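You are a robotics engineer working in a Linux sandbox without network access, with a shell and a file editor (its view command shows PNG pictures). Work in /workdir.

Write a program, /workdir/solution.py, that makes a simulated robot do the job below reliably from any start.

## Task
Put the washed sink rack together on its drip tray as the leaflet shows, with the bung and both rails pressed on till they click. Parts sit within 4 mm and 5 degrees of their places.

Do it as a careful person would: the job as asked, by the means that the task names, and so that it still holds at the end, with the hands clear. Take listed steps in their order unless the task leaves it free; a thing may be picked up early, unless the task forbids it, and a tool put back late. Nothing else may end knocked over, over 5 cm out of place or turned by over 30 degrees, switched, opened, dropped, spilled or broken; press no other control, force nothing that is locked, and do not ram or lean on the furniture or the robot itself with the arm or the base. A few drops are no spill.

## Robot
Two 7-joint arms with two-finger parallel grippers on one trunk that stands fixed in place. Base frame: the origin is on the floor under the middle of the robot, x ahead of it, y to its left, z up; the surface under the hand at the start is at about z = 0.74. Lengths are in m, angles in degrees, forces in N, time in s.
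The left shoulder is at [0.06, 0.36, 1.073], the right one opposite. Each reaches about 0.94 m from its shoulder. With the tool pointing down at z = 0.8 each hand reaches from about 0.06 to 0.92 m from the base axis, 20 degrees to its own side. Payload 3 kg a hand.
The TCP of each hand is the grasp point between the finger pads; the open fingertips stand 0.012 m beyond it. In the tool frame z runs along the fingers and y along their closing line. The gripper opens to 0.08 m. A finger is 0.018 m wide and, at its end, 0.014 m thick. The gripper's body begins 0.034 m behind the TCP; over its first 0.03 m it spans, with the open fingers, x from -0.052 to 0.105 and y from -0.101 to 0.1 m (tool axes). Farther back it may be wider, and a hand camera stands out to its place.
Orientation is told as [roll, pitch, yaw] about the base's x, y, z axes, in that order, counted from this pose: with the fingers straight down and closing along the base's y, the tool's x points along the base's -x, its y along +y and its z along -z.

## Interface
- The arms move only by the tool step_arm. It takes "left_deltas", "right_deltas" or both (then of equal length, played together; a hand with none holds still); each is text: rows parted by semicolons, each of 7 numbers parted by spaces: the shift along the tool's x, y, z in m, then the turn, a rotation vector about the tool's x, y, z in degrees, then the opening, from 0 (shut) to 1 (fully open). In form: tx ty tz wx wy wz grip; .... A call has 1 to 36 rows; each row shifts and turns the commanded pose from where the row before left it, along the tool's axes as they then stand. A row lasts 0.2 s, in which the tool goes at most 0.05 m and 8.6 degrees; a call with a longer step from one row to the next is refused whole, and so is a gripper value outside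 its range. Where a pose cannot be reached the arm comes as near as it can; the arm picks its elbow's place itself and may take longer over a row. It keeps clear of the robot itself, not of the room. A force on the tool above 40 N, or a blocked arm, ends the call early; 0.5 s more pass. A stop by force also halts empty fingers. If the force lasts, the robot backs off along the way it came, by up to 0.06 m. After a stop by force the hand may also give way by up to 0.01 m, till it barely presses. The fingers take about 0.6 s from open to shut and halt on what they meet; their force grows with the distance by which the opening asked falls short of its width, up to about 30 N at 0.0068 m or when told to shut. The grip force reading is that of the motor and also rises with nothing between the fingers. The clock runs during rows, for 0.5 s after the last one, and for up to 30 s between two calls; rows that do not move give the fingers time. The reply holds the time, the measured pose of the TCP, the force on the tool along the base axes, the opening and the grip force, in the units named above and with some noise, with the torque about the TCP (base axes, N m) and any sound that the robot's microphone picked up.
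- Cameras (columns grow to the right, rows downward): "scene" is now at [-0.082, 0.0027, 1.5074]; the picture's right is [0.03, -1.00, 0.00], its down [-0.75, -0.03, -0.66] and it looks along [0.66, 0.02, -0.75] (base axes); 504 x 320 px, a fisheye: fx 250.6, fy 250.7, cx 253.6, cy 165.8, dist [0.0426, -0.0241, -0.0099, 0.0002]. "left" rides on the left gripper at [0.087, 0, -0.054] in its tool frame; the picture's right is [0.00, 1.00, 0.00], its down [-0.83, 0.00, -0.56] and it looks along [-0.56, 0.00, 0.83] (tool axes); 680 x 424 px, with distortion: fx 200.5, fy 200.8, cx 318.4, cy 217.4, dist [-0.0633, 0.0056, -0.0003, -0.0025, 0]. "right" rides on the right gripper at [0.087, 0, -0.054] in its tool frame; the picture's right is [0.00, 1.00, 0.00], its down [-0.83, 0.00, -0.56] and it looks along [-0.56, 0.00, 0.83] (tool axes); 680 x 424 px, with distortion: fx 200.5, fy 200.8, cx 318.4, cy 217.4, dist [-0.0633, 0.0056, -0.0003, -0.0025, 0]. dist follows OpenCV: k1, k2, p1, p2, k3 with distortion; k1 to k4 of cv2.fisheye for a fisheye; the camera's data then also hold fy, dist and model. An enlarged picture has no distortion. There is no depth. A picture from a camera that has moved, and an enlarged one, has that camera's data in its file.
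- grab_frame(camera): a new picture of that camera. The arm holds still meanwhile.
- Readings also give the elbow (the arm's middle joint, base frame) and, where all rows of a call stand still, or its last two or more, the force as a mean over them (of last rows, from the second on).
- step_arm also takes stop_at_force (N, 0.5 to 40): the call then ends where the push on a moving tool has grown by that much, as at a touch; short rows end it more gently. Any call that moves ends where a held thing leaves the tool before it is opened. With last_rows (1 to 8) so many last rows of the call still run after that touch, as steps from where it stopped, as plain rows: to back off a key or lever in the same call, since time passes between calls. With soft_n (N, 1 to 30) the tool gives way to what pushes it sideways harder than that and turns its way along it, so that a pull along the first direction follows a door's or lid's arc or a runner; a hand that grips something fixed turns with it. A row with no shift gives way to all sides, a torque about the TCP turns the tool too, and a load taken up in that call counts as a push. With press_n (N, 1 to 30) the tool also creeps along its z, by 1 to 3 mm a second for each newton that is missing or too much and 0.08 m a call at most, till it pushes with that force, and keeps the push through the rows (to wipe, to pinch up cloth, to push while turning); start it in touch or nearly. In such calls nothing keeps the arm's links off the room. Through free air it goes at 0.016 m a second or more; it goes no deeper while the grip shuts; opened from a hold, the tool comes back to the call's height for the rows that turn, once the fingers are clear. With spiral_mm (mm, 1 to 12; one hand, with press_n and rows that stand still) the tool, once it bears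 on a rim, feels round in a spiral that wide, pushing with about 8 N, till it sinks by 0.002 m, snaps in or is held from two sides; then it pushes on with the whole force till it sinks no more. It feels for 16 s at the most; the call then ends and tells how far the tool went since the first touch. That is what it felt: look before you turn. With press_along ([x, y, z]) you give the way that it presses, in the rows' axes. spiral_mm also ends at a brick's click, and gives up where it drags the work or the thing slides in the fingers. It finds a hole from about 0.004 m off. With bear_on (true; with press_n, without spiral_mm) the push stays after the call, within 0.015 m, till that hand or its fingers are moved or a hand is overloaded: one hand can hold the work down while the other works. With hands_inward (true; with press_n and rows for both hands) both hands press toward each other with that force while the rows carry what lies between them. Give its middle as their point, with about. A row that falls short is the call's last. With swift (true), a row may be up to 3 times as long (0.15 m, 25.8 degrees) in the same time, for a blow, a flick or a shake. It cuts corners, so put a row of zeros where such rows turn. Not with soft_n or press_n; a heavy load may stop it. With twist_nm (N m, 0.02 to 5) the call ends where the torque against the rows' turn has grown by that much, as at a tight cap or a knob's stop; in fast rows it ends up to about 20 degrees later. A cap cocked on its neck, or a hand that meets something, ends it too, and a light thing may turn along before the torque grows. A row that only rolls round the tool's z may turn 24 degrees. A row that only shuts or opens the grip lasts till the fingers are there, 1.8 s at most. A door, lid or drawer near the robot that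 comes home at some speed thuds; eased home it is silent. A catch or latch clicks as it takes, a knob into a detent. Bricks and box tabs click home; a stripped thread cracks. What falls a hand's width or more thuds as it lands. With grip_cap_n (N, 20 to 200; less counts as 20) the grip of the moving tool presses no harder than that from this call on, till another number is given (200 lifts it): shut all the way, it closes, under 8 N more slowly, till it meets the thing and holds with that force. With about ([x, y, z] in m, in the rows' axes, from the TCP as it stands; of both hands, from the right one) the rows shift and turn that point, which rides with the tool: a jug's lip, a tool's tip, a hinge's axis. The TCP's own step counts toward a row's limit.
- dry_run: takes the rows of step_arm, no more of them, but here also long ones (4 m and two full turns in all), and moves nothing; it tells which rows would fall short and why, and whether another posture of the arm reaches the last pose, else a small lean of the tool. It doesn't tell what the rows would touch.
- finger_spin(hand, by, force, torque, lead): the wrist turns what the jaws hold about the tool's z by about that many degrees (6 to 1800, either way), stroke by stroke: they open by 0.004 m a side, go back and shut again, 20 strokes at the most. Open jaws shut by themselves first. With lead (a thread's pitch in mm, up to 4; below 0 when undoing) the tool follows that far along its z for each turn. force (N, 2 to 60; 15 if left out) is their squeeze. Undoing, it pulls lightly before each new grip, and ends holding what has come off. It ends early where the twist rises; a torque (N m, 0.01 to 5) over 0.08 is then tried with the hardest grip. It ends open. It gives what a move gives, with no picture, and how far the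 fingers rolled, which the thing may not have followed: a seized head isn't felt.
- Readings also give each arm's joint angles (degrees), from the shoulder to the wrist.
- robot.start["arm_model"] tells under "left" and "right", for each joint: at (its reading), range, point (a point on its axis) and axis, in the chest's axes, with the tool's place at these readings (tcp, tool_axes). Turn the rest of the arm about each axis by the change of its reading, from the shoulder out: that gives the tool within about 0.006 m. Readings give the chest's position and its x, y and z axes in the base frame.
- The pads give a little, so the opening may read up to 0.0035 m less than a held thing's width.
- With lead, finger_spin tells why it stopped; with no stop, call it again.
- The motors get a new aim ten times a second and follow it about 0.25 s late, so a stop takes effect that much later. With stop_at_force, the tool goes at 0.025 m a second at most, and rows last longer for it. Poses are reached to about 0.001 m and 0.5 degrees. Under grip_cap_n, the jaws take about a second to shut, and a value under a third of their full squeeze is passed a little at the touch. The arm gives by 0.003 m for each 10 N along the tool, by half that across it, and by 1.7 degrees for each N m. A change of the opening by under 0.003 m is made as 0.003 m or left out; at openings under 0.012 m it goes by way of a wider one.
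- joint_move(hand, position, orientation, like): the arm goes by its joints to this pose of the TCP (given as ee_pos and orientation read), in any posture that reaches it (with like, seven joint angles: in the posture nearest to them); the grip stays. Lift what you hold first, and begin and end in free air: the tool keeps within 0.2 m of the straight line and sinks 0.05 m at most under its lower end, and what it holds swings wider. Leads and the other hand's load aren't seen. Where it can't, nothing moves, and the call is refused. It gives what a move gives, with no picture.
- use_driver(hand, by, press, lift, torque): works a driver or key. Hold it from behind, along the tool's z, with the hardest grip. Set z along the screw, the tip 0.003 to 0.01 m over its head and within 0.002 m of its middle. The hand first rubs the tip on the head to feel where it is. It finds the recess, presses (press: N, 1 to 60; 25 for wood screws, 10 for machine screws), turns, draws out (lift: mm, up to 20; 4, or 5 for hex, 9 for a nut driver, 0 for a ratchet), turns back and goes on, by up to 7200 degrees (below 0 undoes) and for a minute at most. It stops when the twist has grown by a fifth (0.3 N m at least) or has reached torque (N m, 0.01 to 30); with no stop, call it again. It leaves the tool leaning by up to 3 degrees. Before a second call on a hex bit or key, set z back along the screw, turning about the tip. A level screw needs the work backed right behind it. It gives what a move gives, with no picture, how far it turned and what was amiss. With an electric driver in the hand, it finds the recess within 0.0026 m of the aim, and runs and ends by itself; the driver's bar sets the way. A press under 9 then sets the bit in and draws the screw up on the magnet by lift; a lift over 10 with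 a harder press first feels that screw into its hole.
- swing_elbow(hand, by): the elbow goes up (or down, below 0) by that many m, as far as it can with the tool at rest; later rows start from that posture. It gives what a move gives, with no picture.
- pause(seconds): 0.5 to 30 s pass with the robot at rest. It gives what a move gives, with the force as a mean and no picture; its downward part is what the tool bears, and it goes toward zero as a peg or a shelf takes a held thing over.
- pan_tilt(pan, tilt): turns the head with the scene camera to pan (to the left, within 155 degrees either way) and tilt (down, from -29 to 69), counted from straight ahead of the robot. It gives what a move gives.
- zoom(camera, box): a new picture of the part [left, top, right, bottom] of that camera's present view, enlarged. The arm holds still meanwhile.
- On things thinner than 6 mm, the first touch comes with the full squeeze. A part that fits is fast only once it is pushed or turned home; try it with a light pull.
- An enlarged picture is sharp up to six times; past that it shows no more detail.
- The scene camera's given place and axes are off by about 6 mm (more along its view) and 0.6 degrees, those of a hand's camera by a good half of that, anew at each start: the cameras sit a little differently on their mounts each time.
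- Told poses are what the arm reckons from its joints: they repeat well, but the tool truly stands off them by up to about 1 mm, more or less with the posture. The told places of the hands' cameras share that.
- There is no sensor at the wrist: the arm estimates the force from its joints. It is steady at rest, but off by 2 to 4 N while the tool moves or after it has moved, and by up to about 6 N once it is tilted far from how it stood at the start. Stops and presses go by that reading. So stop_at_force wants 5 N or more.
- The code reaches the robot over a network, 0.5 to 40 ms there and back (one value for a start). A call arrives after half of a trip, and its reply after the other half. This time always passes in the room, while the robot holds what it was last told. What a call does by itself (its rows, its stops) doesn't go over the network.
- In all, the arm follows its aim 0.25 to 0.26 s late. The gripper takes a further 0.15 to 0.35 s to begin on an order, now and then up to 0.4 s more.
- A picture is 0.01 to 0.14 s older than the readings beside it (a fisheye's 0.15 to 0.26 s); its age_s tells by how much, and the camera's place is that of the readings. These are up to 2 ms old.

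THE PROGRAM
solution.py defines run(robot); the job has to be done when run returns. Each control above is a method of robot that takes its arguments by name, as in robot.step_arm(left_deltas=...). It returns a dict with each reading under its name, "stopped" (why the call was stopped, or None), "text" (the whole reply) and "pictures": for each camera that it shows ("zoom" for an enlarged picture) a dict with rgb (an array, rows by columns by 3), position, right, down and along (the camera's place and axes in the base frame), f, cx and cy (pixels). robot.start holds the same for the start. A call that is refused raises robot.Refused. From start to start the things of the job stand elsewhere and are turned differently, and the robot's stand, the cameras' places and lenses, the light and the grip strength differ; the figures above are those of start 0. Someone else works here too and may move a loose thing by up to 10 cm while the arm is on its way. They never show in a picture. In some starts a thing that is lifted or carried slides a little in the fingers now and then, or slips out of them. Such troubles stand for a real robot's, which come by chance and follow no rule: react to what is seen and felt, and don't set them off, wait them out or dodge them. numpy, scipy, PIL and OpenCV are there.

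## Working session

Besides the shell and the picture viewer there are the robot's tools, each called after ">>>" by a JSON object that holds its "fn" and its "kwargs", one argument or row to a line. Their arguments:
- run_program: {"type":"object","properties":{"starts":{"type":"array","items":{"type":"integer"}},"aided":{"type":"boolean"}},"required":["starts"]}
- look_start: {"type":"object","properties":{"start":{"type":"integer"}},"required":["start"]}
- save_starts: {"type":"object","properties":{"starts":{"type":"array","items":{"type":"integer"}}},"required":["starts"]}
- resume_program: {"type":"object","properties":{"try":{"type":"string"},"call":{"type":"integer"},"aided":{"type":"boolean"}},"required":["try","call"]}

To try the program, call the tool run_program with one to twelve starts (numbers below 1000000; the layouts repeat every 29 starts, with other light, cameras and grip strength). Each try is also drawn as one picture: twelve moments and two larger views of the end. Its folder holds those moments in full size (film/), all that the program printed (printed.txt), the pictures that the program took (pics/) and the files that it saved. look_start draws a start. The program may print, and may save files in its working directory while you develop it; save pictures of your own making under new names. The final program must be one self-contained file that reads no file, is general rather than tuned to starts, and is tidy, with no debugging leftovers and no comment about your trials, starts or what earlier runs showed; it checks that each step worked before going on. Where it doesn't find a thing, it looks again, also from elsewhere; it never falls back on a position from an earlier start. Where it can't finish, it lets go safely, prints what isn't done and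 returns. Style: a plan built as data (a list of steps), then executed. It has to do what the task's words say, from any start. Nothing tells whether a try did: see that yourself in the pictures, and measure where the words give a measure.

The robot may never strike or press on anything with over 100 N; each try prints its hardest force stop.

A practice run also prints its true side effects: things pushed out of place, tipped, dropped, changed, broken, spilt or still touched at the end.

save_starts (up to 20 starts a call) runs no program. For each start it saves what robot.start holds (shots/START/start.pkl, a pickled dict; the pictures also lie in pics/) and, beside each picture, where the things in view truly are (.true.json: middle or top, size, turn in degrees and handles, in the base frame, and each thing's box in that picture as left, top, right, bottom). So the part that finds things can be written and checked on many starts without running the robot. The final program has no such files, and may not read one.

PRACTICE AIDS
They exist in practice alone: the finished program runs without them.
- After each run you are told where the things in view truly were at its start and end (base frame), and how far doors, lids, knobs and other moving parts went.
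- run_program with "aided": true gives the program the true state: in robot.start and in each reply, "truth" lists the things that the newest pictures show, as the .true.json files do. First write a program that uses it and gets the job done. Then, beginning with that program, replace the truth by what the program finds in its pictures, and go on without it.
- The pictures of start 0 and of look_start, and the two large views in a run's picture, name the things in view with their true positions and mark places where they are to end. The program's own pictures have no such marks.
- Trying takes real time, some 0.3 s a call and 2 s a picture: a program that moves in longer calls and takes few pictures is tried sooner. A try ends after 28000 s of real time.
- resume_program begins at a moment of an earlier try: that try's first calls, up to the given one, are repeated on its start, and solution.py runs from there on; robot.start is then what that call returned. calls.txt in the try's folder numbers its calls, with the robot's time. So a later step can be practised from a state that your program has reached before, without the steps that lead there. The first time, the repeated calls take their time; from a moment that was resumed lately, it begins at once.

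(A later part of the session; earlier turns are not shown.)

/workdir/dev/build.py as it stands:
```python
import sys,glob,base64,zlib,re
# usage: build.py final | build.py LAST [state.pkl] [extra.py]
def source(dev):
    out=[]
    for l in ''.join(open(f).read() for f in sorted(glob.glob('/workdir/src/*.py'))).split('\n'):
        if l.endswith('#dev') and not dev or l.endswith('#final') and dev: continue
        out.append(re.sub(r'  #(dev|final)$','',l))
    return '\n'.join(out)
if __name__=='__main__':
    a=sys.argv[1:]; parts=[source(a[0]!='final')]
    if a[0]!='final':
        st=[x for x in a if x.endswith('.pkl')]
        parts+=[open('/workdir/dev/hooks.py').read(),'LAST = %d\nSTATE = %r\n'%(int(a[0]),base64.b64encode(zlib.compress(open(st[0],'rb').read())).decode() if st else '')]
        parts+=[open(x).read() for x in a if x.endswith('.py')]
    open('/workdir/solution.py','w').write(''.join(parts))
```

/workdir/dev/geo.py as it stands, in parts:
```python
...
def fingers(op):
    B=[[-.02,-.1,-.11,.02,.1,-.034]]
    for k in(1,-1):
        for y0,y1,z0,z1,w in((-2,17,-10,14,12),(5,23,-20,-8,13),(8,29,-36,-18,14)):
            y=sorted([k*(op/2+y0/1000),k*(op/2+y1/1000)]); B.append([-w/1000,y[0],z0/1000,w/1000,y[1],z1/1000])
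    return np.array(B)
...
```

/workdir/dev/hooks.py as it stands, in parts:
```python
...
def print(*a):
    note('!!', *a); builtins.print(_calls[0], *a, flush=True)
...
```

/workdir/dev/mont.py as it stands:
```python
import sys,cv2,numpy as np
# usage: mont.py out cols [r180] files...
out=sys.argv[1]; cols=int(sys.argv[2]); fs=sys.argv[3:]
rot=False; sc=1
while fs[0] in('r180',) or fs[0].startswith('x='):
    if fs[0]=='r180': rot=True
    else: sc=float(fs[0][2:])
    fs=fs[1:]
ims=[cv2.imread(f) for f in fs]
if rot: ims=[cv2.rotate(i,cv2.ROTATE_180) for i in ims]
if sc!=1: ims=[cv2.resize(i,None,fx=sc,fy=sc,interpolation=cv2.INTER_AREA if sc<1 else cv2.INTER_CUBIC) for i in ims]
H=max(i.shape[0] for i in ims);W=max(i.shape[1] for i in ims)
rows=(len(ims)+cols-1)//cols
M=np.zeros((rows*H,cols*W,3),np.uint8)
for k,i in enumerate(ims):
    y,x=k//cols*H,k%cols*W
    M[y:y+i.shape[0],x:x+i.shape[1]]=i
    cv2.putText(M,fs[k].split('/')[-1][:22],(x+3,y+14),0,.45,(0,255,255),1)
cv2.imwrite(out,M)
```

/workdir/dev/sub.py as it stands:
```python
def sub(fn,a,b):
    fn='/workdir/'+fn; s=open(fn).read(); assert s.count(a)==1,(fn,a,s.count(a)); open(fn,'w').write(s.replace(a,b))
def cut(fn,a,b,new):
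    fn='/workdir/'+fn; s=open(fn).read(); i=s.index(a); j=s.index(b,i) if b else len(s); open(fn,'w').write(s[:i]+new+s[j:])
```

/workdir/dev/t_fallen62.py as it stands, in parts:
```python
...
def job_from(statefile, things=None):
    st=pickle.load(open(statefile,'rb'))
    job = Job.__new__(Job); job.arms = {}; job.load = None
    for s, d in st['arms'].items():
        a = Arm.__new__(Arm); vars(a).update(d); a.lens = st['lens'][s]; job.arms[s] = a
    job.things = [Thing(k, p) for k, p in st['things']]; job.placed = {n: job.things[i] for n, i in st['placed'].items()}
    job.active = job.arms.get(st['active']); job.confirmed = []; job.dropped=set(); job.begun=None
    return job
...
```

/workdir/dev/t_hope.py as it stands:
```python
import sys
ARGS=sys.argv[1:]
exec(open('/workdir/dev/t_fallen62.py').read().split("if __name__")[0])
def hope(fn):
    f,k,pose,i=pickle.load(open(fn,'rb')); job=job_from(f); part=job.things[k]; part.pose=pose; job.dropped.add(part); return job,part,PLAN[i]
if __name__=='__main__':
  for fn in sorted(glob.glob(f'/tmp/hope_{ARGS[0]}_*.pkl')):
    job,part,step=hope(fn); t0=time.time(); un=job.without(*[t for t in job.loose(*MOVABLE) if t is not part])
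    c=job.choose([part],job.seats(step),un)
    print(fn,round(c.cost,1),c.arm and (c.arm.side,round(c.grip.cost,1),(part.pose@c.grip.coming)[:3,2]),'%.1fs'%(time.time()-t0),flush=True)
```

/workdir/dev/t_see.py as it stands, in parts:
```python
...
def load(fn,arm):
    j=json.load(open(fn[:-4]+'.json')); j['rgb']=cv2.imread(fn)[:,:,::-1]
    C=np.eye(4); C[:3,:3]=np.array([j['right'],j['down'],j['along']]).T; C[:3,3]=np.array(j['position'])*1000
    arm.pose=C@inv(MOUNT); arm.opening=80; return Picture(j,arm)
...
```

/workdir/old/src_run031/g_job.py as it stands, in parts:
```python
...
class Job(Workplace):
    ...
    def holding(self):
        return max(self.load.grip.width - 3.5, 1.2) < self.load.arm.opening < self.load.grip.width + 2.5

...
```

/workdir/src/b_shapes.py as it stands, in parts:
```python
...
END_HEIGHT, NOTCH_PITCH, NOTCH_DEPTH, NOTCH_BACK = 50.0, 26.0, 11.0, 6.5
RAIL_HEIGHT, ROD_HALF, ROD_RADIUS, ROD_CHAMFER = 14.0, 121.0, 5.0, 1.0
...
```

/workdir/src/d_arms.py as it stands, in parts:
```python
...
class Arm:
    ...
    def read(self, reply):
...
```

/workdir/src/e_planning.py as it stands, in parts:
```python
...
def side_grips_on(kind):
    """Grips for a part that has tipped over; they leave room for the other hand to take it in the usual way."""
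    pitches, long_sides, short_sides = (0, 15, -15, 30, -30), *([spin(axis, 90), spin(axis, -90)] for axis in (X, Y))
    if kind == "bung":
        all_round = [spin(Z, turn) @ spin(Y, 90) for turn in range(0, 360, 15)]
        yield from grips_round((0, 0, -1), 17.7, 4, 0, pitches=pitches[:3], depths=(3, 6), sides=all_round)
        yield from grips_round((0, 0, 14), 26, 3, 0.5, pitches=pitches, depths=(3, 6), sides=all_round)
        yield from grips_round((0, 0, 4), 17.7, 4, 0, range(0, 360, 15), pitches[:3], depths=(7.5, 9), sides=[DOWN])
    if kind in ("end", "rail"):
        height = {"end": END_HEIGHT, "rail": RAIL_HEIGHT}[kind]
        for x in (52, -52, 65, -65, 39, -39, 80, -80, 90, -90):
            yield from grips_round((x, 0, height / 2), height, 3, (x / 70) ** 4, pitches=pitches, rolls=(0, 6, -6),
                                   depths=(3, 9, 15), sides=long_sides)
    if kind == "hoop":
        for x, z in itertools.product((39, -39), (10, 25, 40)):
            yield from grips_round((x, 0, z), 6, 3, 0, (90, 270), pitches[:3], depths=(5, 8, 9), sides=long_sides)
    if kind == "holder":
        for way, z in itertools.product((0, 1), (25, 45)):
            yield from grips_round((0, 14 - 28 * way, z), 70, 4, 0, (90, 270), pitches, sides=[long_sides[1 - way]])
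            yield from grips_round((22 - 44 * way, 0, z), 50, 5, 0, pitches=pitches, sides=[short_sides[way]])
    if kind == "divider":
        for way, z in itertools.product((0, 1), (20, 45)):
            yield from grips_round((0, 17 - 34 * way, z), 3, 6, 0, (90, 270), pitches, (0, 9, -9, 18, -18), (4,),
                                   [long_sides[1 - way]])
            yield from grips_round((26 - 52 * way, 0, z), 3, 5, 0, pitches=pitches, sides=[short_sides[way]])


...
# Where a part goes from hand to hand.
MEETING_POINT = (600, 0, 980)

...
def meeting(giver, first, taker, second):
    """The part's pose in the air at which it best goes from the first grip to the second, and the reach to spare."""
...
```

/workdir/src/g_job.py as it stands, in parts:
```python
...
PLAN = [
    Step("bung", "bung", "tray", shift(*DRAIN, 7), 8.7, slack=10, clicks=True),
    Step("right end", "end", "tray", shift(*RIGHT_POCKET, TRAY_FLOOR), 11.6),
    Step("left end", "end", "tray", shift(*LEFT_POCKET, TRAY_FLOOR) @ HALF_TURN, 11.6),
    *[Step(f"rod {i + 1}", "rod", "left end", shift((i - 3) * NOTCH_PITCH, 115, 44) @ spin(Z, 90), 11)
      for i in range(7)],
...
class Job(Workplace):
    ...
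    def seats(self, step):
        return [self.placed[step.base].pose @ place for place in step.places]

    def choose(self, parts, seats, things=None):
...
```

>>> {"fn": "run_program", "kwargs": {
  "starts": [62,1,7,10,3,12],
  "aided": true
}}

```text
start 62: the program ran to its end; ended at 1188 s after 545 calls; force stops 0; side effects: none; picture: runs/045_start62/film.png
truly, at the start (base frame, m): rack end middle [0.841, -0.12, 0.77], turned -97.0 degrees; rack end middle [0.796, -0.179, 0.77], turned 90.0 degrees; rack rod middle [0.705, 0.442, 0.759], turned -170.0 degrees; rack rod middle [0.737, 0.447, 0.759], turned -170.0 degrees; rack rod middle [0.769, 0.452, 0.759], turned -170.0 degrees; rack rod middle [0.8, 0.458, 0.759], turned -170.0 degrees; rack rod middle [0.832, 0.463, 0.759], turned -170.0 degrees; rack rod middle [0.863, 0.469, 0.759], turned -170.0 degrees; rack rod middle [0.895, 0.474, 0.759], turned -170.0 degrees; plate hoop middle [0.834, -0.296, 0.778], turned -92.0 degrees; plate hoop middle [0.833, -0.336, 0.778], turned -92.0 degrees; chopstick holder middle [0.594, -0.269, 0.785], turned -116.0 degrees; cross divider middle [0.652, -0.363, 0.792], turned -83.0 degrees; drain bung middle [0.755, -0.232, 0.752], turned -56.0 degrees; clamp rail middle [0.561, 0.219, 0.747], turned 3.0 degrees; clamp rail middle [0.575, -0.015, 0.747], turned 12.0 degrees
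truly, at the end (base frame, m): rack end middle [0.774, 0.019, 0.774], turned -90.0 degrees; rack end middle [0.773, 0.249, 0.774], turned 90.0 degrees; rack rod middle [0.852, 0.135, 0.788], turned 0.0 degrees; rack rod middle [0.826, 0.133, 0.788], turned 0.0 degrees; rack rod middle [0.8, 0.134, 0.788], turned 0.0 degrees; rack rod middle [0.774, 0.134, 0.788], turned 0.0 degrees; rack rod middle [0.748, 0.133, 0.788], turned 0.0 degrees; rack rod middle [0.722, 0.133, 0.788], turned 0.0 degrees; rack rod middle [0.696, 0.134, 0.788], turned 0.0 degrees; plate hoop middle [0.774, 0.019, 0.828], turned -89.0 degrees; plate hoop middle [0.773, 0.249, 0.828], turned 91.0 degrees; chopstick holder middle [0.594, -0.269, 0.785], turned -116.0 degrees; cross divider middle [0.652, -0.363, 0.792], turned -83.0 degrees; drain bung middle [0.714, -0.038, 0.759], turned -56.0 degrees; clamp rail middle [0.773, 0.249, 0.801], turned 90.0 degrees; clamp rail middle [0.774, 0.019, 0.801], turned -90.0 degrees
75 left end: let fall on purpose
289 right rail: let fall on purpose
323 right rail: no hand can get at the rail
362 left hoop: let fall on purpose
437 right hoop: let fall on purpose
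491 right hoop: the right arm was stopped: stopped in row 12 (right hand): the held thing left the tool; the commanded pose is now the measured one
545 real 1380 placed 14

start 1: the program ran to its end; ended at 1055 s after 486 calls; force stops 0; side effects: none; picture: runs/045_start1/film.png
truly, at the start (base frame, m): rack end middle [0.819, -0.124, 0.77], turned -83.0 degrees; rack end middle [0.777, -0.189, 0.77], turned 94.0 degrees; rack rod middle [0.715, 0.458, 0.759], turned -176.0 degrees; rack rod middle [0.746, 0.46, 0.759], turned -176.0 degrees; rack rod middle [0.778, 0.463, 0.759], turned -176.0 degrees; rack rod middle [0.81, 0.465, 0.759], turned -176.0 degrees; rack rod middle [0.842, 0.467, 0.759], turned -176.0 degrees; rack rod middle [0.874, 0.47, 0.759], turned -176.0 degrees; rack rod middle [0.906, 0.472, 0.759], turned -176.0 degrees; plate hoop middle [0.841, -0.303, 0.778], turned -87.0 degrees; plate hoop middle [0.843, -0.343, 0.778], turned -87.0 degrees; chopstick holder middle [0.593, -0.251, 0.785], turned -113.0 degrees; cross divider middle [0.585, -0.34, 0.792], turned -66.0 degrees; drain bung middle [0.711, -0.242, 0.752], turned -98.0 degrees; clamp rail middle [0.613, 0.265, 0.747], turned 0.0 degrees; clamp rail middle [0.557, 0.019, 0.747], turned -10.0 degrees
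truly, at the end (base frame, m): rack end middle [0.779, 0.017, 0.774], turned -89.0 degrees; rack end middle [0.776, 0.247, 0.774], turned 90.0 degrees; rack rod middle [0.855, 0.132, 0.788], turned 1.0 degrees; rack rod middle [0.83, 0.133, 0.788], turned 1.0 degrees; rack rod middle [0.804, 0.132, 0.788], turned 1.0 degrees; rack rod middle [0.778, 0.132, 0.788], turned 1.0 degrees; rack rod middle [0.752, 0.131, 0.788], turned 1.0 degrees; rack rod middle [0.725, 0.131, 0.788], turned 1.0 degrees; rack rod middle [0.7, 0.131, 0.788], turned 1.0 degrees; plate hoop middle [0.776, 0.248, 0.828], turned -89.0 degrees; plate hoop middle [0.779, 0.016, 0.828], turned -89.0 degrees; chopstick holder middle [0.593, -0.251, 0.785], turned -113.0 degrees; cross divider middle [0.585, -0.34, 0.792], turned -66.0 degrees; drain bung middle [0.719, -0.04, 0.76], turned -68.0 degrees; clamp rail middle [0.779, 0.017, 0.801], turned -89.0 degrees; clamp rail middle [0.776, 0.247, 0.801], turned 90.0 degrees
77 left end: let fall on purpose
299 right rail: let fall on purpose
368 left hoop: let fall on purpose
454 right hoop: let fall on purpose
486 real 1277 placed 14

start 7: the program ran to its end; ended at 1171 s after 509 calls; force stops 0; side effects: none; picture: runs/045_start7/film.png
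truly, at the start (base frame, m): rack end middle [0.751, -0.122, 0.77], turned -95.0 degrees; rack end middle [0.793, -0.185, 0.77], turned 96.0 degrees; rack rod middle [0.693, 0.48, 0.759], turned 179.0 degrees; rack rod middle [0.725, 0.479, 0.759], turned 179.0 degrees; rack rod middle [0.757, 0.479, 0.759], turned 179.0 degrees; rack rod middle [0.789, 0.478, 0.759], turned 179.0 degrees; rack rod middle [0.821, 0.477, 0.759], turned 179.0 degrees; rack rod middle [0.853, 0.477, 0.759], turned 179.0 degrees; rack rod middle [0.885, 0.476, 0.759], turned 179.0 degrees; plate hoop middle [0.86, -0.298, 0.778], turned -103.0 degrees; plate hoop middle [0.851, -0.337, 0.778], turned -103.0 degrees; chopstick holder middle [0.729, -0.259, 0.785], turned -87.0 degrees; cross divider middle [0.608, -0.303, 0.792], turned -108.0 degrees; drain bung middle [0.647, -0.229, 0.752], turned -69.0 degrees; clamp rail middle [0.587, 0.231, 0.747], turned 16.0 degrees; clamp rail middle [0.581, -0.019, 0.747], turned -15.0 degrees
truly, at the end (base frame, m): rack end middle [0.775, 0.02, 0.774], turned -90.0 degrees; rack end middle [0.776, 0.25, 0.774], turned 90.0 degrees; rack rod middle [0.853, 0.134, 0.788], turned 0.0 degrees; rack rod middle [0.828, 0.134, 0.788], turned 0.0 degrees; rack rod middle [0.802, 0.134, 0.788], turned 0.0 degrees; rack rod middle [0.776, 0.135, 0.788], turned 0.0 degrees; rack rod middle [0.75, 0.135, 0.788], turned 0.0 degrees; rack rod middle [0.724, 0.135, 0.788], turned 0.0 degrees; rack rod middle [0.698, 0.134, 0.788], turned 0.0 degrees; plate hoop middle [0.775, 0.02, 0.828], turned 90.0 degrees; plate hoop middle [0.776, 0.25, 0.828], turned -90.0 degrees; chopstick holder middle [0.648, -0.461, 0.785], turned -87.0 degrees; cross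 divider middle [0.608, -0.303, 0.792], turned -108.0 degrees; drain bung middle [0.715, -0.037, 0.76], turned -91.0 degrees; clamp rail middle [0.775, 0.02, 0.801], turned 90.0 degrees; clamp rail middle [0.776, 0.25, 0.801], turned 90.0 degrees
77 left end: let fall on purpose
314 right rail: let fall on purpose
366 left hoop: let fall on purpose
454 right hoop: let fall on purpose
509 real 1342 placed 14

start 10: the program ran to its end; ended at 966 s after 477 calls; force stops 0; side effects: none; picture: runs/045_start10/film.png
truly, at the start (base frame, m): rack end middle [0.823, -0.115, 0.77], turned -83.0 degrees; rack end middle [0.796, -0.186, 0.77], turned 96.0 degrees; rack rod middle [0.646, 0.486, 0.759], turned 162.0 degrees; rack rod middle [0.676, 0.477, 0.759], turned 162.0 degrees; rack rod middle [0.707, 0.467, 0.759], turned 162.0 degrees; rack rod middle [0.737, 0.457, 0.759], turned 162.0 degrees; rack rod middle [0.768, 0.448, 0.759], turned 162.0 degrees; rack rod middle [0.798, 0.438, 0.759], turned 162.0 degrees; rack rod middle [0.829, 0.428, 0.759], turned 162.0 degrees; plate hoop middle [0.919, -0.274, 0.778], turned -80.0 degrees; plate hoop middle [0.926, -0.313, 0.778], turned -80.0 degrees; chopstick holder middle [0.622, -0.239, 0.785], turned -73.0 degrees; cross divider middle [0.731, -0.344, 0.792], turned -111.0 degrees; drain bung middle [0.603, -0.152, 0.752], turned -111.0 degrees; clamp rail middle [0.563, 0.145, 0.747], turned -2.0 degrees; clamp rail middle [0.615, -0.016, 0.747], turned 5.0 degrees
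truly, at the end (base frame, m): rack end middle [0.779, 0.02, 0.774], turned -89.0 degrees; rack end middle [0.778, 0.25, 0.774], turned 91.0 degrees; rack rod middle [0.856, 0.135, 0.788], turned 1.0 degrees; rack rod middle [0.83, 0.135, 0.788], turned 0.0 degrees; rack rod middle [0.805, 0.134, 0.788], turned 0.0 degrees; rack rod middle [0.779, 0.135, 0.788], turned 0.0 degrees; rack rod middle [0.753, 0.134, 0.788], turned 0.0 degrees; rack rod middle [0.727, 0.134, 0.788], turned 0.0 degrees; rack rod middle [0.701, 0.134, 0.788], turned 0.0 degrees; plate hoop middle [0.778, 0.249, 0.828], turned -89.0 degrees; plate hoop middle [0.78, 0.02, 0.828], turned -89.0 degrees; chopstick holder middle [0.622, -0.239, 0.785], turned -73.0 degrees; cross divider middle [0.731, -0.344, 0.792], turned -111.0 degrees; drain bung middle [0.721, -0.038, 0.76], turned -131.0 degrees; clamp rail middle [0.778, 0.25, 0.801], turned 91.0 degrees; clamp rail middle [0.779, 0.02, 0.801], turned -89.0 degrees
79 left end: let fall on purpose
314 right rail: let fall on purpose
371 left hoop: let fall on purpose
445 right hoop: let fall on purpose
477 real 1123 placed 14

start 3: the program ran to its end; ended at 869 s after 322 calls; force stops 0; side effects: sr end1 on the floor; picture: runs/045_start3/film.png
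truly, at the start (base frame, m): rack end middle [0.763, -0.118, 0.77], turned -80.0 degrees; rack end middle [0.773, -0.19, 0.77], turned 93.0 degrees; rack rod middle [0.686, 0.433, 0.759], turned 174.0 degrees; rack rod middle [0.718, 0.429, 0.759], turned 174.0 degrees; rack rod middle [0.75, 0.426, 0.759], turned 174.0 degrees; rack rod middle [0.782, 0.423, 0.759], turned 174.0 degrees; rack rod middle [0.814, 0.419, 0.759], turned 174.0 degrees; rack rod middle [0.845, 0.416, 0.759], turned 174.0 degrees; rack rod middle [0.877, 0.413, 0.759], turned 174.0 degrees; plate hoop middle [0.93, -0.276, 0.778], turned -90.0 degrees; plate hoop middle [0.931, -0.316, 0.778], turned -90.0 degrees; chopstick holder middle [0.822, -0.263, 0.785], turned -96.0 degrees; cross divider middle [0.645, -0.33, 0.792], turned -94.0 degrees; drain bung middle [0.548, -0.169, 0.752], turned -116.0 degrees; clamp rail middle [0.586, 0.214, 0.747], turned 2.0 degrees; clamp rail middle [0.607, -0.002, 0.747], turned -15.0 degrees
truly, at the end (base frame, m): rack end middle [0.776, 0.019, 0.774], turned -90.0 degrees; rack end middle [0.28, 0.041, 0.012], turned -12.0 degrees; rack rod middle [0.686, 0.433, 0.759], turned 174.0 degrees; rack rod middle [0.718, 0.429, 0.759], turned 174.0 degrees; rack rod middle [0.75, 0.426, 0.759], turned 174.0 degrees; rack rod middle [0.782, 0.423, 0.759], turned 174.0 degrees; rack rod middle [0.814, 0.419, 0.759], turned 174.0 degrees; rack rod middle [0.845, 0.416, 0.759], turned 174.0 degrees; rack rod middle [0.877, 0.413, 0.759], turned 174.0 degrees; plate hoop middle [0.93, -0.276, 0.778], turned -90.0 degrees; plate hoop middle [0.931, -0.316, 0.778], turned -90.0 degrees; chopstick holder middle [0.822, -0.263, 0.785], turned -96.0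 degrees; cross divider middle [0.645, -0.33, 0.792], turned -94.0 degrees; drain bung middle [0.716, -0.038, 0.76], turned -96.0 degrees; clamp rail middle [0.586, 0.214, 0.747], turned 2.0 degrees; clamp rail middle [0.607, -0.002, 0.747], turned -15.0 degrees
76 left end: let fall on purpose
114 left end: the end does not change hands
228 left end: no end is to be seen
274 left end: no end is to be seen
322 left end: no end is to be seen
322 GAVE UP the left end failed 5 times
322 Traceback (most recent call last):
  File "solution.py", line 2201, in run
    _dump(job, i); note('==', PLAN[i].name); job.do(PLAN[i])
                                             ~~~~~~^^^^^^^^^
  File "solution.py", line 2232, in _drop_do
    try: _do(job, step)
         ~~~^^^^^^^^^^^
  File "solution.py", line 2114, in do
    seat = self.fetch(step)
  File "solution.py", line 1945, in fetch
    parts, seats = self.candidates(step), self.seats(step)
                                          ~~~~~~~~~~^^^^^^
  File "solution.py", line 1655, in seats
    return [self.placed[step.base].pose @ place for place in step.places]
            ~~~~~~~~~~~^^^^^^^^^^^
KeyError: 'left end'

322 real 1121 placed 2

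start 12: the program ran to its end; ended at 1137 s after 512 calls; force stops 0; side effects: none; picture: runs/045_start12/film.png
truly, at the start (base frame, m): rack end middle [0.776, -0.137, 0.77], turned -92.0 degrees; rack end middle [0.778, -0.182, 0.77], turned 89.0 degrees; rack rod middle [0.567, 0.453, 0.759], turned -177.0 degrees; rack rod middle [0.599, 0.455, 0.759], turned -177.0 degrees; rack rod middle [0.631, 0.456, 0.759], turned -177.0 degrees; rack rod middle [0.663, 0.458, 0.759], turned -177.0 degrees; rack rod middle [0.694, 0.459, 0.759], turned -177.0 degrees; rack rod middle [0.726, 0.461, 0.759], turned -177.0 degrees; rack rod middle [0.758, 0.462, 0.759], turned -177.0 degrees; plate hoop middle [0.917, -0.266, 0.778], turned -104.0 degrees; plate hoop middle [0.907, -0.305, 0.778], turned -104.0 degrees; chopstick holder middle [0.756, -0.246, 0.785], turned -83.0 degrees; cross divider middle [0.605, -0.291, 0.792], turned -49.0 degrees; drain bung middle [0.633, -0.159, 0.752], turned -64.0 degrees; clamp rail middle [0.549, 0.179, 0.747], turned 1.0 degrees; clamp rail middle [0.633, 0.098, 0.747], turned 0.0 degrees
truly, at the end (base frame, m): rack end middle [0.771, 0.019, 0.774], turned -90.0 degrees; rack end middle [0.772, 0.25, 0.774], turned 90.0 degrees; rack rod middle [0.849, 0.134, 0.788], turned 0.0 degrees; rack rod middle [0.824, 0.134, 0.788], turned 0.0 degrees; rack rod middle [0.798, 0.135, 0.788], turned 0.0 degrees; rack rod middle [0.771, 0.135, 0.788], turned 0.0 degrees; rack rod middle [0.746, 0.134, 0.788], turned 0.0 degrees; rack rod middle [0.719, 0.134, 0.788], turned 0.0 degrees; rack rod middle [0.694, 0.135, 0.788], turned 0.0 degrees; plate hoop middle [0.771, 0.02, 0.828], turned 90.0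 degrees; plate hoop middle [0.772, 0.25, 0.828], turned 90.0 degrees; chopstick holder middle [0.678, -0.43, 0.785], turned -83.0 degrees; cross divider middle [0.605, -0.291, 0.792], turned -49.0 degrees; drain bung middle [0.711, -0.037, 0.76], turned 6.0 degrees; clamp rail middle [0.772, 0.25, 0.801], turned 90.0 degrees; clamp rail middle [0.771, 0.019, 0.801], turned -90.0 degrees
93 left end: let fall on purpose
331 right rail: let fall on purpose
384 left hoop: let fall on purpose
457 right hoop: let fall on purpose
512 real 1350 placed 14
```

```bash
cd /workdir; sed -n '/== left end/,$p' runs/045_start3/notes.txt | grep -v "sees\| rack " | cut -c1-190 | head -24;  awk '$1>=96 && $1<=117' runs/045_start3/track.txt | cut -c1-200; ls runs/045_start3/o_0[89]*.jpg runs/045_start3/o_10*.jpg runs/045_start3/o_11*.jpg
```

```text
64 == left end
64 take end right 2.4 [24.3  0.  36.2] [  3.2   0.9 -16.    0. ] [ -0.1  -0.  -16.    0. ]
69 before take [ 0.1 -0.3  0.2  0.   0.  -0. ] 0.89 284
72 gripped 23.8 [ 1.  -0.2 -0.4 -0.   0.2  0.2] [-0.7  1.2 -0.3]
76 !! left end: let fall on purpose
78 LOST end [766.8  26.1 740. ]
84   fallen end [772.4  82.5 756.2] [-0.  1. -0.] [100.  86.  84.  79.  90.  90.] 0.68
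92   fallen end [772.2  83.1 756.1] [ 0.  1. -0.] [117.  95. 104.  95.  94.  92.] 0.75
92 take end right 9.3 [97.5 13.  25. ] [ -2.2  -1.2 -30.    0. ] [-30.   77.9 -45.1   0. ]
99 before take [-0.3 -0.   0.1  0.   0.  -0. ] 0.78 156
102 gripped 49.6 [ 0.4  0.6 -1.1  0.1 -0.   0.3] [-1.3 -0.3  2. ]
103 meeting [ 516.4  -24.7 1031.9    2.4   45.1   -4.6    0. ] [ 597.4   25.5 1005.3 -152.4  -45.1   -4.6    0. ]
105 in hand [-1.   0.1  0.2  0.   3.1 -0. ] 0.93 57
109    heard: thud
109 STOPPED stopped in row 1 (right hand): the held thing left the tool; the commanded pose is now the measured one
109 gripped 0.0 [-0.8 -0.4  0.5  0.1 -0.  -0. ] [1.6 5.5 3.7]
110    heard: thud, thud
114 !! left end: the end does not change hands
116 LOST end [ 556.2 -494.4  756.1]
122   fallen end [753.2 -65.6 777.9] [0.1 1.  0.2] [27. 25. 26. 28. 25. 25.] 0.36
128   fallen end [770.1 -37.6 766.6] [-0.  -1.  -0.2] [36. 31. 34. 33. 30. 34.] 0.19
128   fallen end [ 717.4 -306.7  879.9] [ 0.4  0.9 -0. ] [25. 21. 23. 23. 23. 23.] 0.32
134   fallen end [ 711.3 -272.3  902.9] [ 0.4 -0.5  0.8] [-7. -8. -7. -8. -4. -8.] 0.18
134   fallen end [ 618.8 -262.5  915.2] [-0.5 -0.7 -0.4] [24. 20. 20. 22. 22. 26.] 0.46
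97 right [ -51.4   28.3 -120.9] [-1.  -0.  -0.1] [-0.   0.2 -0.4] 76.0 [-1.2  1.5 -0.6] {} False
100 right [-12.9   1.3 -28.3] [-0.6 -0.2 -0.5] [-0.   0.2 -0.4] 56.0 [-1.6  0.7  0.2] {} False
101 right [ 12.5  -0.5 -21.7] [-0.3  0.4  0.8] [ 0.1  0.1 -0.5] 56.0 [-1.1 -0.1  1.3] {'stop_at_force': 12} False
102 right [0. 0. 0.] [-0.9  0.6  0.8] [ 0.1 -0.  -0.4] 49.6 [-1.3 -0.3  2. ] {} False
103 right [ 0.  0. 20.] [-0.1  0.4  0.1] [-0.   0.2 -0.4] 49.6 [-1.2 -0.2 -2.7] {} False
104 right [-157.6 -107.   242.8] [-0.4  1.  -0. ] [-0.1 -0.  -0.5] 49.6 [-2.4  0.8  3.4] {} False
106 left [ 110.1 -376.6   44.5] [ 0.2  0.5 -0.4] [ 0.3  0.3 -0.1] 80.0 [-2.2  1.4  2.4] {} False
107 left [  4.2 -46.  -45.7] [ 0.1  0.6 -0.1] [ 0.2  0.3 -0. ] 30.0 [-1.8  2.9  3.4] {} False
108 left [  1.6 -17.7 -17.6] [3.2 6.1 2. ] [-0.2  0.1  0.4] 30.0 [4.7 9.9 5.9] {'stop_at_force': 12} False
109 left [0. 0. 0.] [-0.9 -0.4 -0.3] [ 0.1  0.1 -0. ] 0.0 [1.6 5.5 3.7] {} True
110 left [0. 0. 0.] [ 0.  -0.1  0.1] [ 0.1  0.  -0. ] 4.0 [-1.3  0.3  1.6] {} False
111 left [-4.5 49.6 49.2] [-0.1 -0.1  0.6] [ 0.1  0.  -0. ] 4.0 [-2.   0.3  1. ] {} False
112 left [-110.5  391.2  -30.1] [0.2 0.2 0.8] [ 0.   0.1 -0.2] 4.0 [ 0.6 -0.6  1.2] {} False
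113 right [ -36.4 -445.3  -11.9] [-1.3  1.5 -0.6] [ 0.1 -0.2 -0.1] 0.0 [-0.5  1.1  0.4] {} False
114 right [ 1.3 -1.5  0.6] [0.6 0.1 0.4] [ 0.2  0.3 -0. ] 0.0 [-0.8  1.  -0.1] {} False
115 right [0. 0. 0.] [0.6 0.  0.4] [ 0.1  0.3 -0. ] 54.0 [-0.7  1.1  0. ] {} False
116 right [ 0.  0. 30.] [0.6 0.4 0.2] [ 0.1  0.3 -0. ] 54.0 [-1.5  1.2  0.1] {} False
117 right [  80.     2.4 -110. ] [ 0.7 -0.  -0. ] [0.1 0.3 0. ] 80.0 [-1.6  0.1  0.8] {} False
runs/045_start3/o_084.jpg
runs/045_start3/o_092.jpg
runs/045_start3/o_096.jpg
runs/045_start3/o_098.jpg
runs/045_start3/o_099.jpg
runs/045_start3/o_105h.jpgls: cannot access 'runs/045_start3/o_11*.jpg': No such file or directory
```

```bash
cd /workdir; python3 dev/mont.py /tmp/m.png 2 runs/045_start3/o_099.jpg runs/045_start3/o_105h.jpg; grep -h -B1 -A3 " meeting " runs/03[3-9]*/notes.txt runs/04*/notes.txt | grep "meeting\|in hand\|gripped" | awk '/meeting/{c=0; next} {c++; if(c<=2) printf "%s ", $0; if(c==2) print ""}' | cut -c1-175 | tail -40
```

```text
58 gripped 24.2 [-2.  -0.8 -4.3 -0.  -0.4  0.3] [-1.1  1.2  9.6] 61 in hand [-1.8  0.3  0.9 -1.2  1.3  0. ] 0.6 59 65 gripped 25.5 [ 0.3 -0.7  0.3 -0.2  0.1  0. ] [ 1.9 -0.6  
95 gripped 17.0 [-0.1 -0.8 -0.6 -0.1 -0.1 -0.2] [ 0.4 -0.3  1.4] 125 gripped 16.5 [ 0.   0.3 -1.  -0.1  0.2  0.1] [ 0.6 -0.2  0.8] 106 gripped 49.6 [ 0.3 -0.2  0.9  0.1  0.1 -
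207 in hand [ 0.2  0.1 -0.6 -0.2 -0.8 -0.2] 0.81 114 211 gripped 24.0 [ 0.  -0.5 -0.4  0.1 -0.  -0. ] [-2.7  1.3  1.8] 
61 in hand [-0.   0.  -0.1 -0.  -0.2 -0. ] 0.76 28 65 gripped 24.8 [-0.2  0.2 -0.3 -0.1  0.1 -0.2] [ 1.6  1.7 -1.2] 
60 in hand [-0.3  0.1  0.  -0.2  0.1  0. ] 0.67 30 64 gripped 25.5 [ 0.5 -0.1 -0.6 -0.   0.2 -0.3] [0.9 1.  1.8] 
499 gripped 4.3 [-0.5  0.  -0.1 -0.1 -0.1 -0.1] [-0.2 -1.1  0.3] 502 in hand [ 0.2 -0.2  2.9  1.4  0.4  0.1] 0.88 88 506 gripped 5.3 [-0.3 -0.4  0.9 -0.2  0.3  0.1] [-0.9  1. 
564 in hand [-0.2 -0.2  0.1  0.1  0.2 -0.1] 0.79 160 569 gripped 2.6 [-0.5  0.4 -0.3 -0.1 -0.3  0.1] [-0.8  0.9 -1.6] 
560 in hand [-2.9  0.4 11.4 -3.6  5.1 -0. ] 0.44 119 564 gripped 5.3 [-0.7  0.1 -0.3  0.1 -0.2 -0.1] [-2.7  0.5 -0.1] 
417 in hand [ 0.7 -0.6  2.3  4.6  4.7 -0.1] 0.68 149 422 gripped 5.0 [-0.1 -2.  -0.6  0.4  0.1  0.5] [-1.1  0.9  1. ] 
493 in hand [-3.7  0.   3.4  0.4  5.4  0. ] 0.93 130 497 gripped 5.2 [-1.1  0.1  0.8 -0.3  0.2 -0.2] [0.6 2.  0.2] 
374 in hand [-0.1  0.  -0.1 -0.1  0.8 -0.1] 0.93 126 378 gripped 5.2 [ 1.2 -0.2 -0.3  0.2  0.1  0.1] [-1.4  1.4  0.2] 
333 in hand [ 0.   0.3  0.1  0.   0.1 -0.2] 0.93 60 337 gripped 23.2 [ 0.5 -0.   0.1 -0.2  0.   0.1] [-3.6  0.7 -1.3] 
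102 in hand [-0.   0.2  0.6 -0.1 -0.5  0.1] 0.93 62 107 gripped 24.2 [ 0.4 -0.1  0.4  0.4 -0.2  0.2] [-0.   1.2 -1.1] 
61 in hand [ 2.3  0.1 -0.2 -1.3 -1.1  0. ] 0.56 35 65 gripped 24.8 [-0.9  0.1 -0.4  0.   0.1  0.1] [-0.4  0.5  0.9] 
785 in hand [-0.8 -0.  -0.2  0.   0.2  0. ] 0.74 120 789 gripped 3.5 [ 1.4  0.1 -0.1  0.1  0.2  0.3] [ 0.8  0.3 -3.2] 
379 in hand [-1.8  0.1  0.8 -0.6  3.4 -0.2] 0.94 132 384 gripped 5.0 [-0.2  0.   0.1  0.2 -0.3  0.3] [-0.7  0.4  0.3] 
538 in hand [-0.3  0.   0.1  0.1 -0.1  0.2] 0.83 132 542 gripped 3.6 [ 1.2  1.5 -0.4 -0.2  0.   0.1] [-2.3 -1.9 -0.5] 
385 in hand [-0.   0.   0.7 -0.5  2.6  0. ] 0.93 127 389 gripped 5.1 [ 1.2  0.3  0.4 -0.1 -0.   0.5] [ 2.1  2.3 -0.7] 
548 in hand [-0.1  0.1  0.3 -0.3 -0.1  0. ] 0.73 133 552 gripped 3.3 [ 0.7 -0.4  0.1 -0.2  0.1 -0.1] [ 1.3  2.5 -0. ] 
737 in hand [ 0.1  0.  -0.3  0.1 -0.3  0.1] 0.78 148 741 gripped 3.5 [ 0.4 -0.1 -0.1  0.  -0.   0.1] [ 1.   1.5 -0. ] 
467 in hand [ 0.2  0.2  1.4 -0.6  6.1  0. ] 0.97 136 471 gripped 5.3 [-1.  -0.4 -0.2 -0.1 -0.2  0.1] [-2.1 -1.1 -1.6] 
625 in hand [-0.4  0.1 -0.3 -0.1  0.2 -0.2] 0.54 130 629 gripped 3.5 [-0.4  0.6  0.2 -0.1  0.1 -0. ] [-2.8 -0.4  1.2] 
102 in hand [ 0.4 -0.  -0.3  0.   0.2 -0. ] 0.91 95 106 gripped 23.8 [-0.3 -0.3 -0.7 -0.1 -0.1 -0.1] [-0.2  0.3 -2.1] 
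330 in hand [-0.  -0.1 -0.7  0.7  0.4 -0.3] 0.84 97 334 gripped 23.2 [ 0.2 -0.7  0.4 -0.1  0.1  0.3] [ 0.7  0.5 -2.5] 
489 in hand [-0.1  0.1  0.1 -0.1 -0.3  0. ] 0.81 157 493 gripped 5.2 [-1.2 -0.1  0.6 -0.  -0.1  0.2] [-1.6  1.8 -0.1] 
105 in hand [-1.   0.1  0.2  0.   3.1 -0. ] 0.93 57 519 gripped 4.3 [-0.4  0.2 -0.2  0.2 -0.1 -0.1] [ 0.7 -0.4 -0.3] 
522 in hand [ 0.5 -0.   0.1 -0.1 -0.4  0. ] 0.95 83 526 gripped 5.2 [ 0.3  0.5  0.3 -0.1 -0.1 -0.1] [1.4 0.  0.5] 
105 in hand [-0.2  0.3 -0.4 -0.3 -0.1  0.2] 0.94 70 110 gripped 23.8 [ 0.  -0.  -0.1  0.2  0.  -0.2] [-3.9 -2.5 -0.8] 
416 in hand [ 1.8  0.2  1.5 -0.4  5.1  0.1] 0.93 136 420 gripped 5.3 [ 0.1 -0.1 -0.7 -0.1  0.2  0.4] [-1.9  0.  -1.1] 
486 in hand [ 1.2  0.1  0.8 -0.2  0.9 -0. ] 0.85 159 490 gripped 5.3 [ 0.2  0.1  0.5 -0.  -0.1 -0. ] [-2.   1.1  0.1] 
```

View /tmp/m.png

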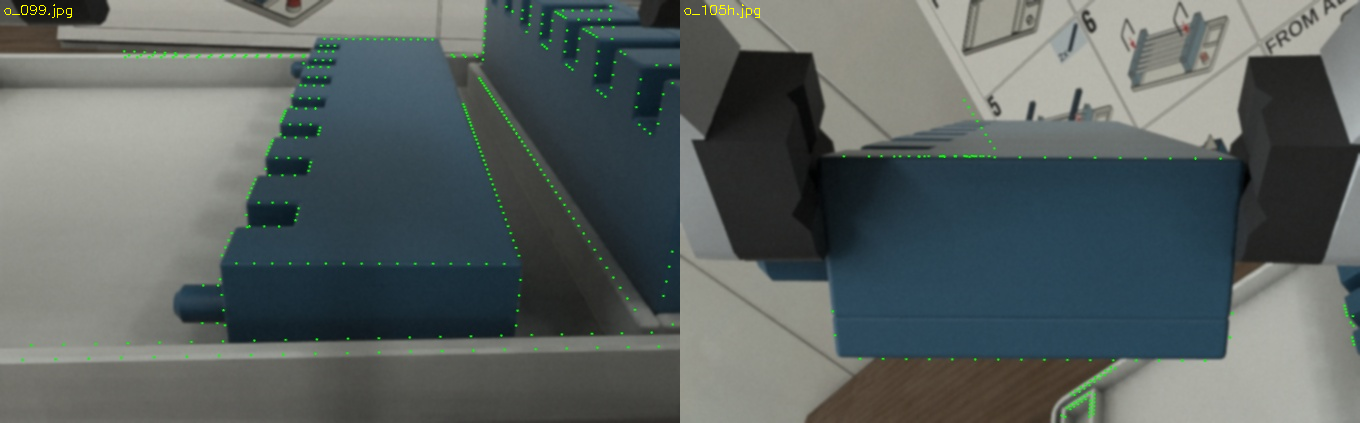

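```bash
cd /workdir; export OMP_NUM_THREADS=1 OPENBLAS_NUM_THREADS=1; grep -h "take end.*\[.*25\. *\]\|take rail.* 7\. *\]" runs/03[3-9]*/notes.txt runs/04*/notes.txt | cut -c1-120 | tail -12; python3 - <<'EOF'
exec(open('/workdir/dev/sub.py').read())
sub('src/e_planning.py','''        height = {"end": END_HEIGHT, "rail": RAIL_HEIGHT}[kind]
        for x in (52, -52, 65, -65, 39, -39, 80, -80, 90, -90):
''','''        # Held near its tip, the heavy end would swing down in the fingers.
        height, tips = (END_HEIGHT, ()) if kind == "end" else (RAIL_HEIGHT, (80, -80))
        for x in (52, -52, 65, -65, 39, -39, *tips):
''')
sub('src/e_planning.py','MEETING_POINT = (600, 0, 980)','MEETING_POINT = (650, 0, 980)')
EOF
cat > dev/t_meet.py <<'EOF'
exec(open('/workdir/dev/t_hope.py').read().split('\nif __name__')[0])
cases=[('045_start3',2,92),('045_start62',2,None),('045_start7',2,None),('044_start17',15,535),('044_start17',12,374),('045_start62',11,None)]
for run,i,n in cases[int(ARGS[0])::2]:
    f=sorted(glob.glob(f'/workdir/runs/{run}/state_{i:02d}_*.pkl'),key=lambda f:int(f.split('call')[1][:-4]))[-1]
    job=job_from(f); step=PLAN[i]; st=pickle.load(open(f,'rb')); job.dropped={job.things[k] for k in st['dropped']}
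    parts=[p for p in job.dropped if p.kind==step.kind and p not in job.placed.values()]
    if not parts: continue
    for MEETING_POINT in ((600,0,980),(650,0,980)):
        c=job.choose(parts,job.seats(step)); print(run,step.name,MEETING_POINT,round(c.cost,1),c.then and (c.grip.holding[:3,3].round(),round(meeting(c.arm,c.grip,c.then.arm,c.then.grip)[1])),flush=True)
EOF
(timeout 570 python3 dev/t_meet.py 0 > /tmp/a.txt 2>&1) & timeout 570 python3 dev/t_meet.py 1 > /tmp/b.txt 2>&1; wait; cat /tmp/a.txt /tmp/b.txt; sed -n '/== right rail/,/== left hoop/p' runs/045_start62/notes.txt | grep -v "sees\| rack " | cut -c1-150 | sed -n 4,22p
```

```text
96 take end left 4.0 [-65.  15.  25.] [ -0.1 -38.5   0.7   0. ] [-179.9   90.     0.2   -0. ]
195 take end right 2.2 [-65.   9.  25.] [139.8   7.6   6.3  -0. ] [-0. 90. -0.  0.]
321 take rail right 3.6 [-65.  -9.   7.] [96.9  0.   0.1 -0. ] [179.8 -90.    0.2   0. ]
91 take end right 3.3 [65.  9. 25.] [13.3 23.7  6.6 -0. ] [ 0.1 90.   0.1 -0. ]
318 take rail right 9.5 [ 97.5 -13.    7. ] [180.7 -11.1 -29.9   0. ] [30.1 77.8 45.2 -0. ]
92 take end right 9.3 [97.5 13.  25. ] [ -2.2  -1.2 -30.    0. ] [-30.   77.9 -45.1   0. ]
93 take end right 4.2 [-52.8  -2.9  25. ] [  9.5   1.6 -10.7   0. ] [164.7 -86.8  23.7   0. ]
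045_start7 left end (600, 0, 980) 4.2 (array([-53.,  -3.,  25.]), 58)
045_start7 left end (650, 0, 980) 4.3 (array([-53.,  -3.,  25.]), 56)
044_start17 left hoop (600, 0, 980) 3.7 (array([39.,  9., 25.]), 81)
044_start17 left hoop (650, 0, 980) 3.7 (array([39.,  9., 25.]), 83)
045_start62 left end (600, 0, 980) 0.8 None
045_start62 left end (650, 0, 980) 0.8 None
044_start17 divider (600, 0, 980) 3.1 (array([ 0., 21., 20.]), 85)
044_start17 divider (650, 0, 980) 3.1 (array([ 0., 21., 20.]), 88)
045_start62 right rail (600, 0, 980) 3.6 None
045_start62 right rail (650, 0, 980) 3.6 None
285 gripped 23.2 [ 0.4 -0.4  0.4  0.4  0.   0.3] [-0.5  0.6 -0.3]
289 !! right rail: let fall on purpose
291 LOST rail [746.5  -7.5 740. ]
299   fallen rail [741.1  -9.2 763.7] [-0.  0.  1.] [84. 78. 78. 75. 73. 66.] 0.76
305   fallen rail [741.1  -9.3 764.1] [-0. -0.  1.] [88. 81. 75. 73. 77. 70.] 0.75
305 drag rail [738.6 -11.4 771.2] [-50.   0.   0.] 0.07 right [90.  0. -0.  0.]
311 LOST rail [691.1  -9.5 757.1]
317   fallen rail [695.3  -7.8 764.4] [-0.  0.  1.] [90. 89. 80. 74. 77. 75.] 0.77
323   fallen rail [695.3  -8.3 765.1] [-0. -0.  1.] [95. 94. 79. 77. 77. 72.] 0.8
323 !! right rail: no hand can get at the rail
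324 take rail left 3.6 [-40.   0.  18.] [-3.5 -1.2  1.1  0. ] [ 0.  0. -0.  0.]
331 before take [-0.8  0.7  0.6  0.   0.  -0.1] 0.76 237
334 gripped 23.2 [-0.3  0.4  0.3 -0.2 -0.2 -0.2] [0.1 1.  0.5]
337 in hand [ 0.1  0.2 -1.1 -0.1 -0.1  0.4] 0.85 153
337 base [-0.2 -0.2 -0.2] 0.0 0.69 102
342 down [ 0.5 -0.5  2.1] [-0.5  0.9  1.2]
343    heard: snap
343 pressed [ 0.7 -0.8  1.1] 1
347 after [-0.4 -0.1  0.9  0.  -0.2  0.1] 0.84 244
```

```bash
cd /workdir && python3 dev/build.py final && wc -l solution.py && awk 'length>120' solution.py | head; grep -n "note(\|show(\|#dev\|#final\|open(\|pickle\|imwrite\|truth" solution.py | head -20; python3 -c "import ast;ast.parse(open('solution.py').read())"; ls runs | tail -3
```

```text
2104 solution.py
045_start3
045_start62
045_start7
```

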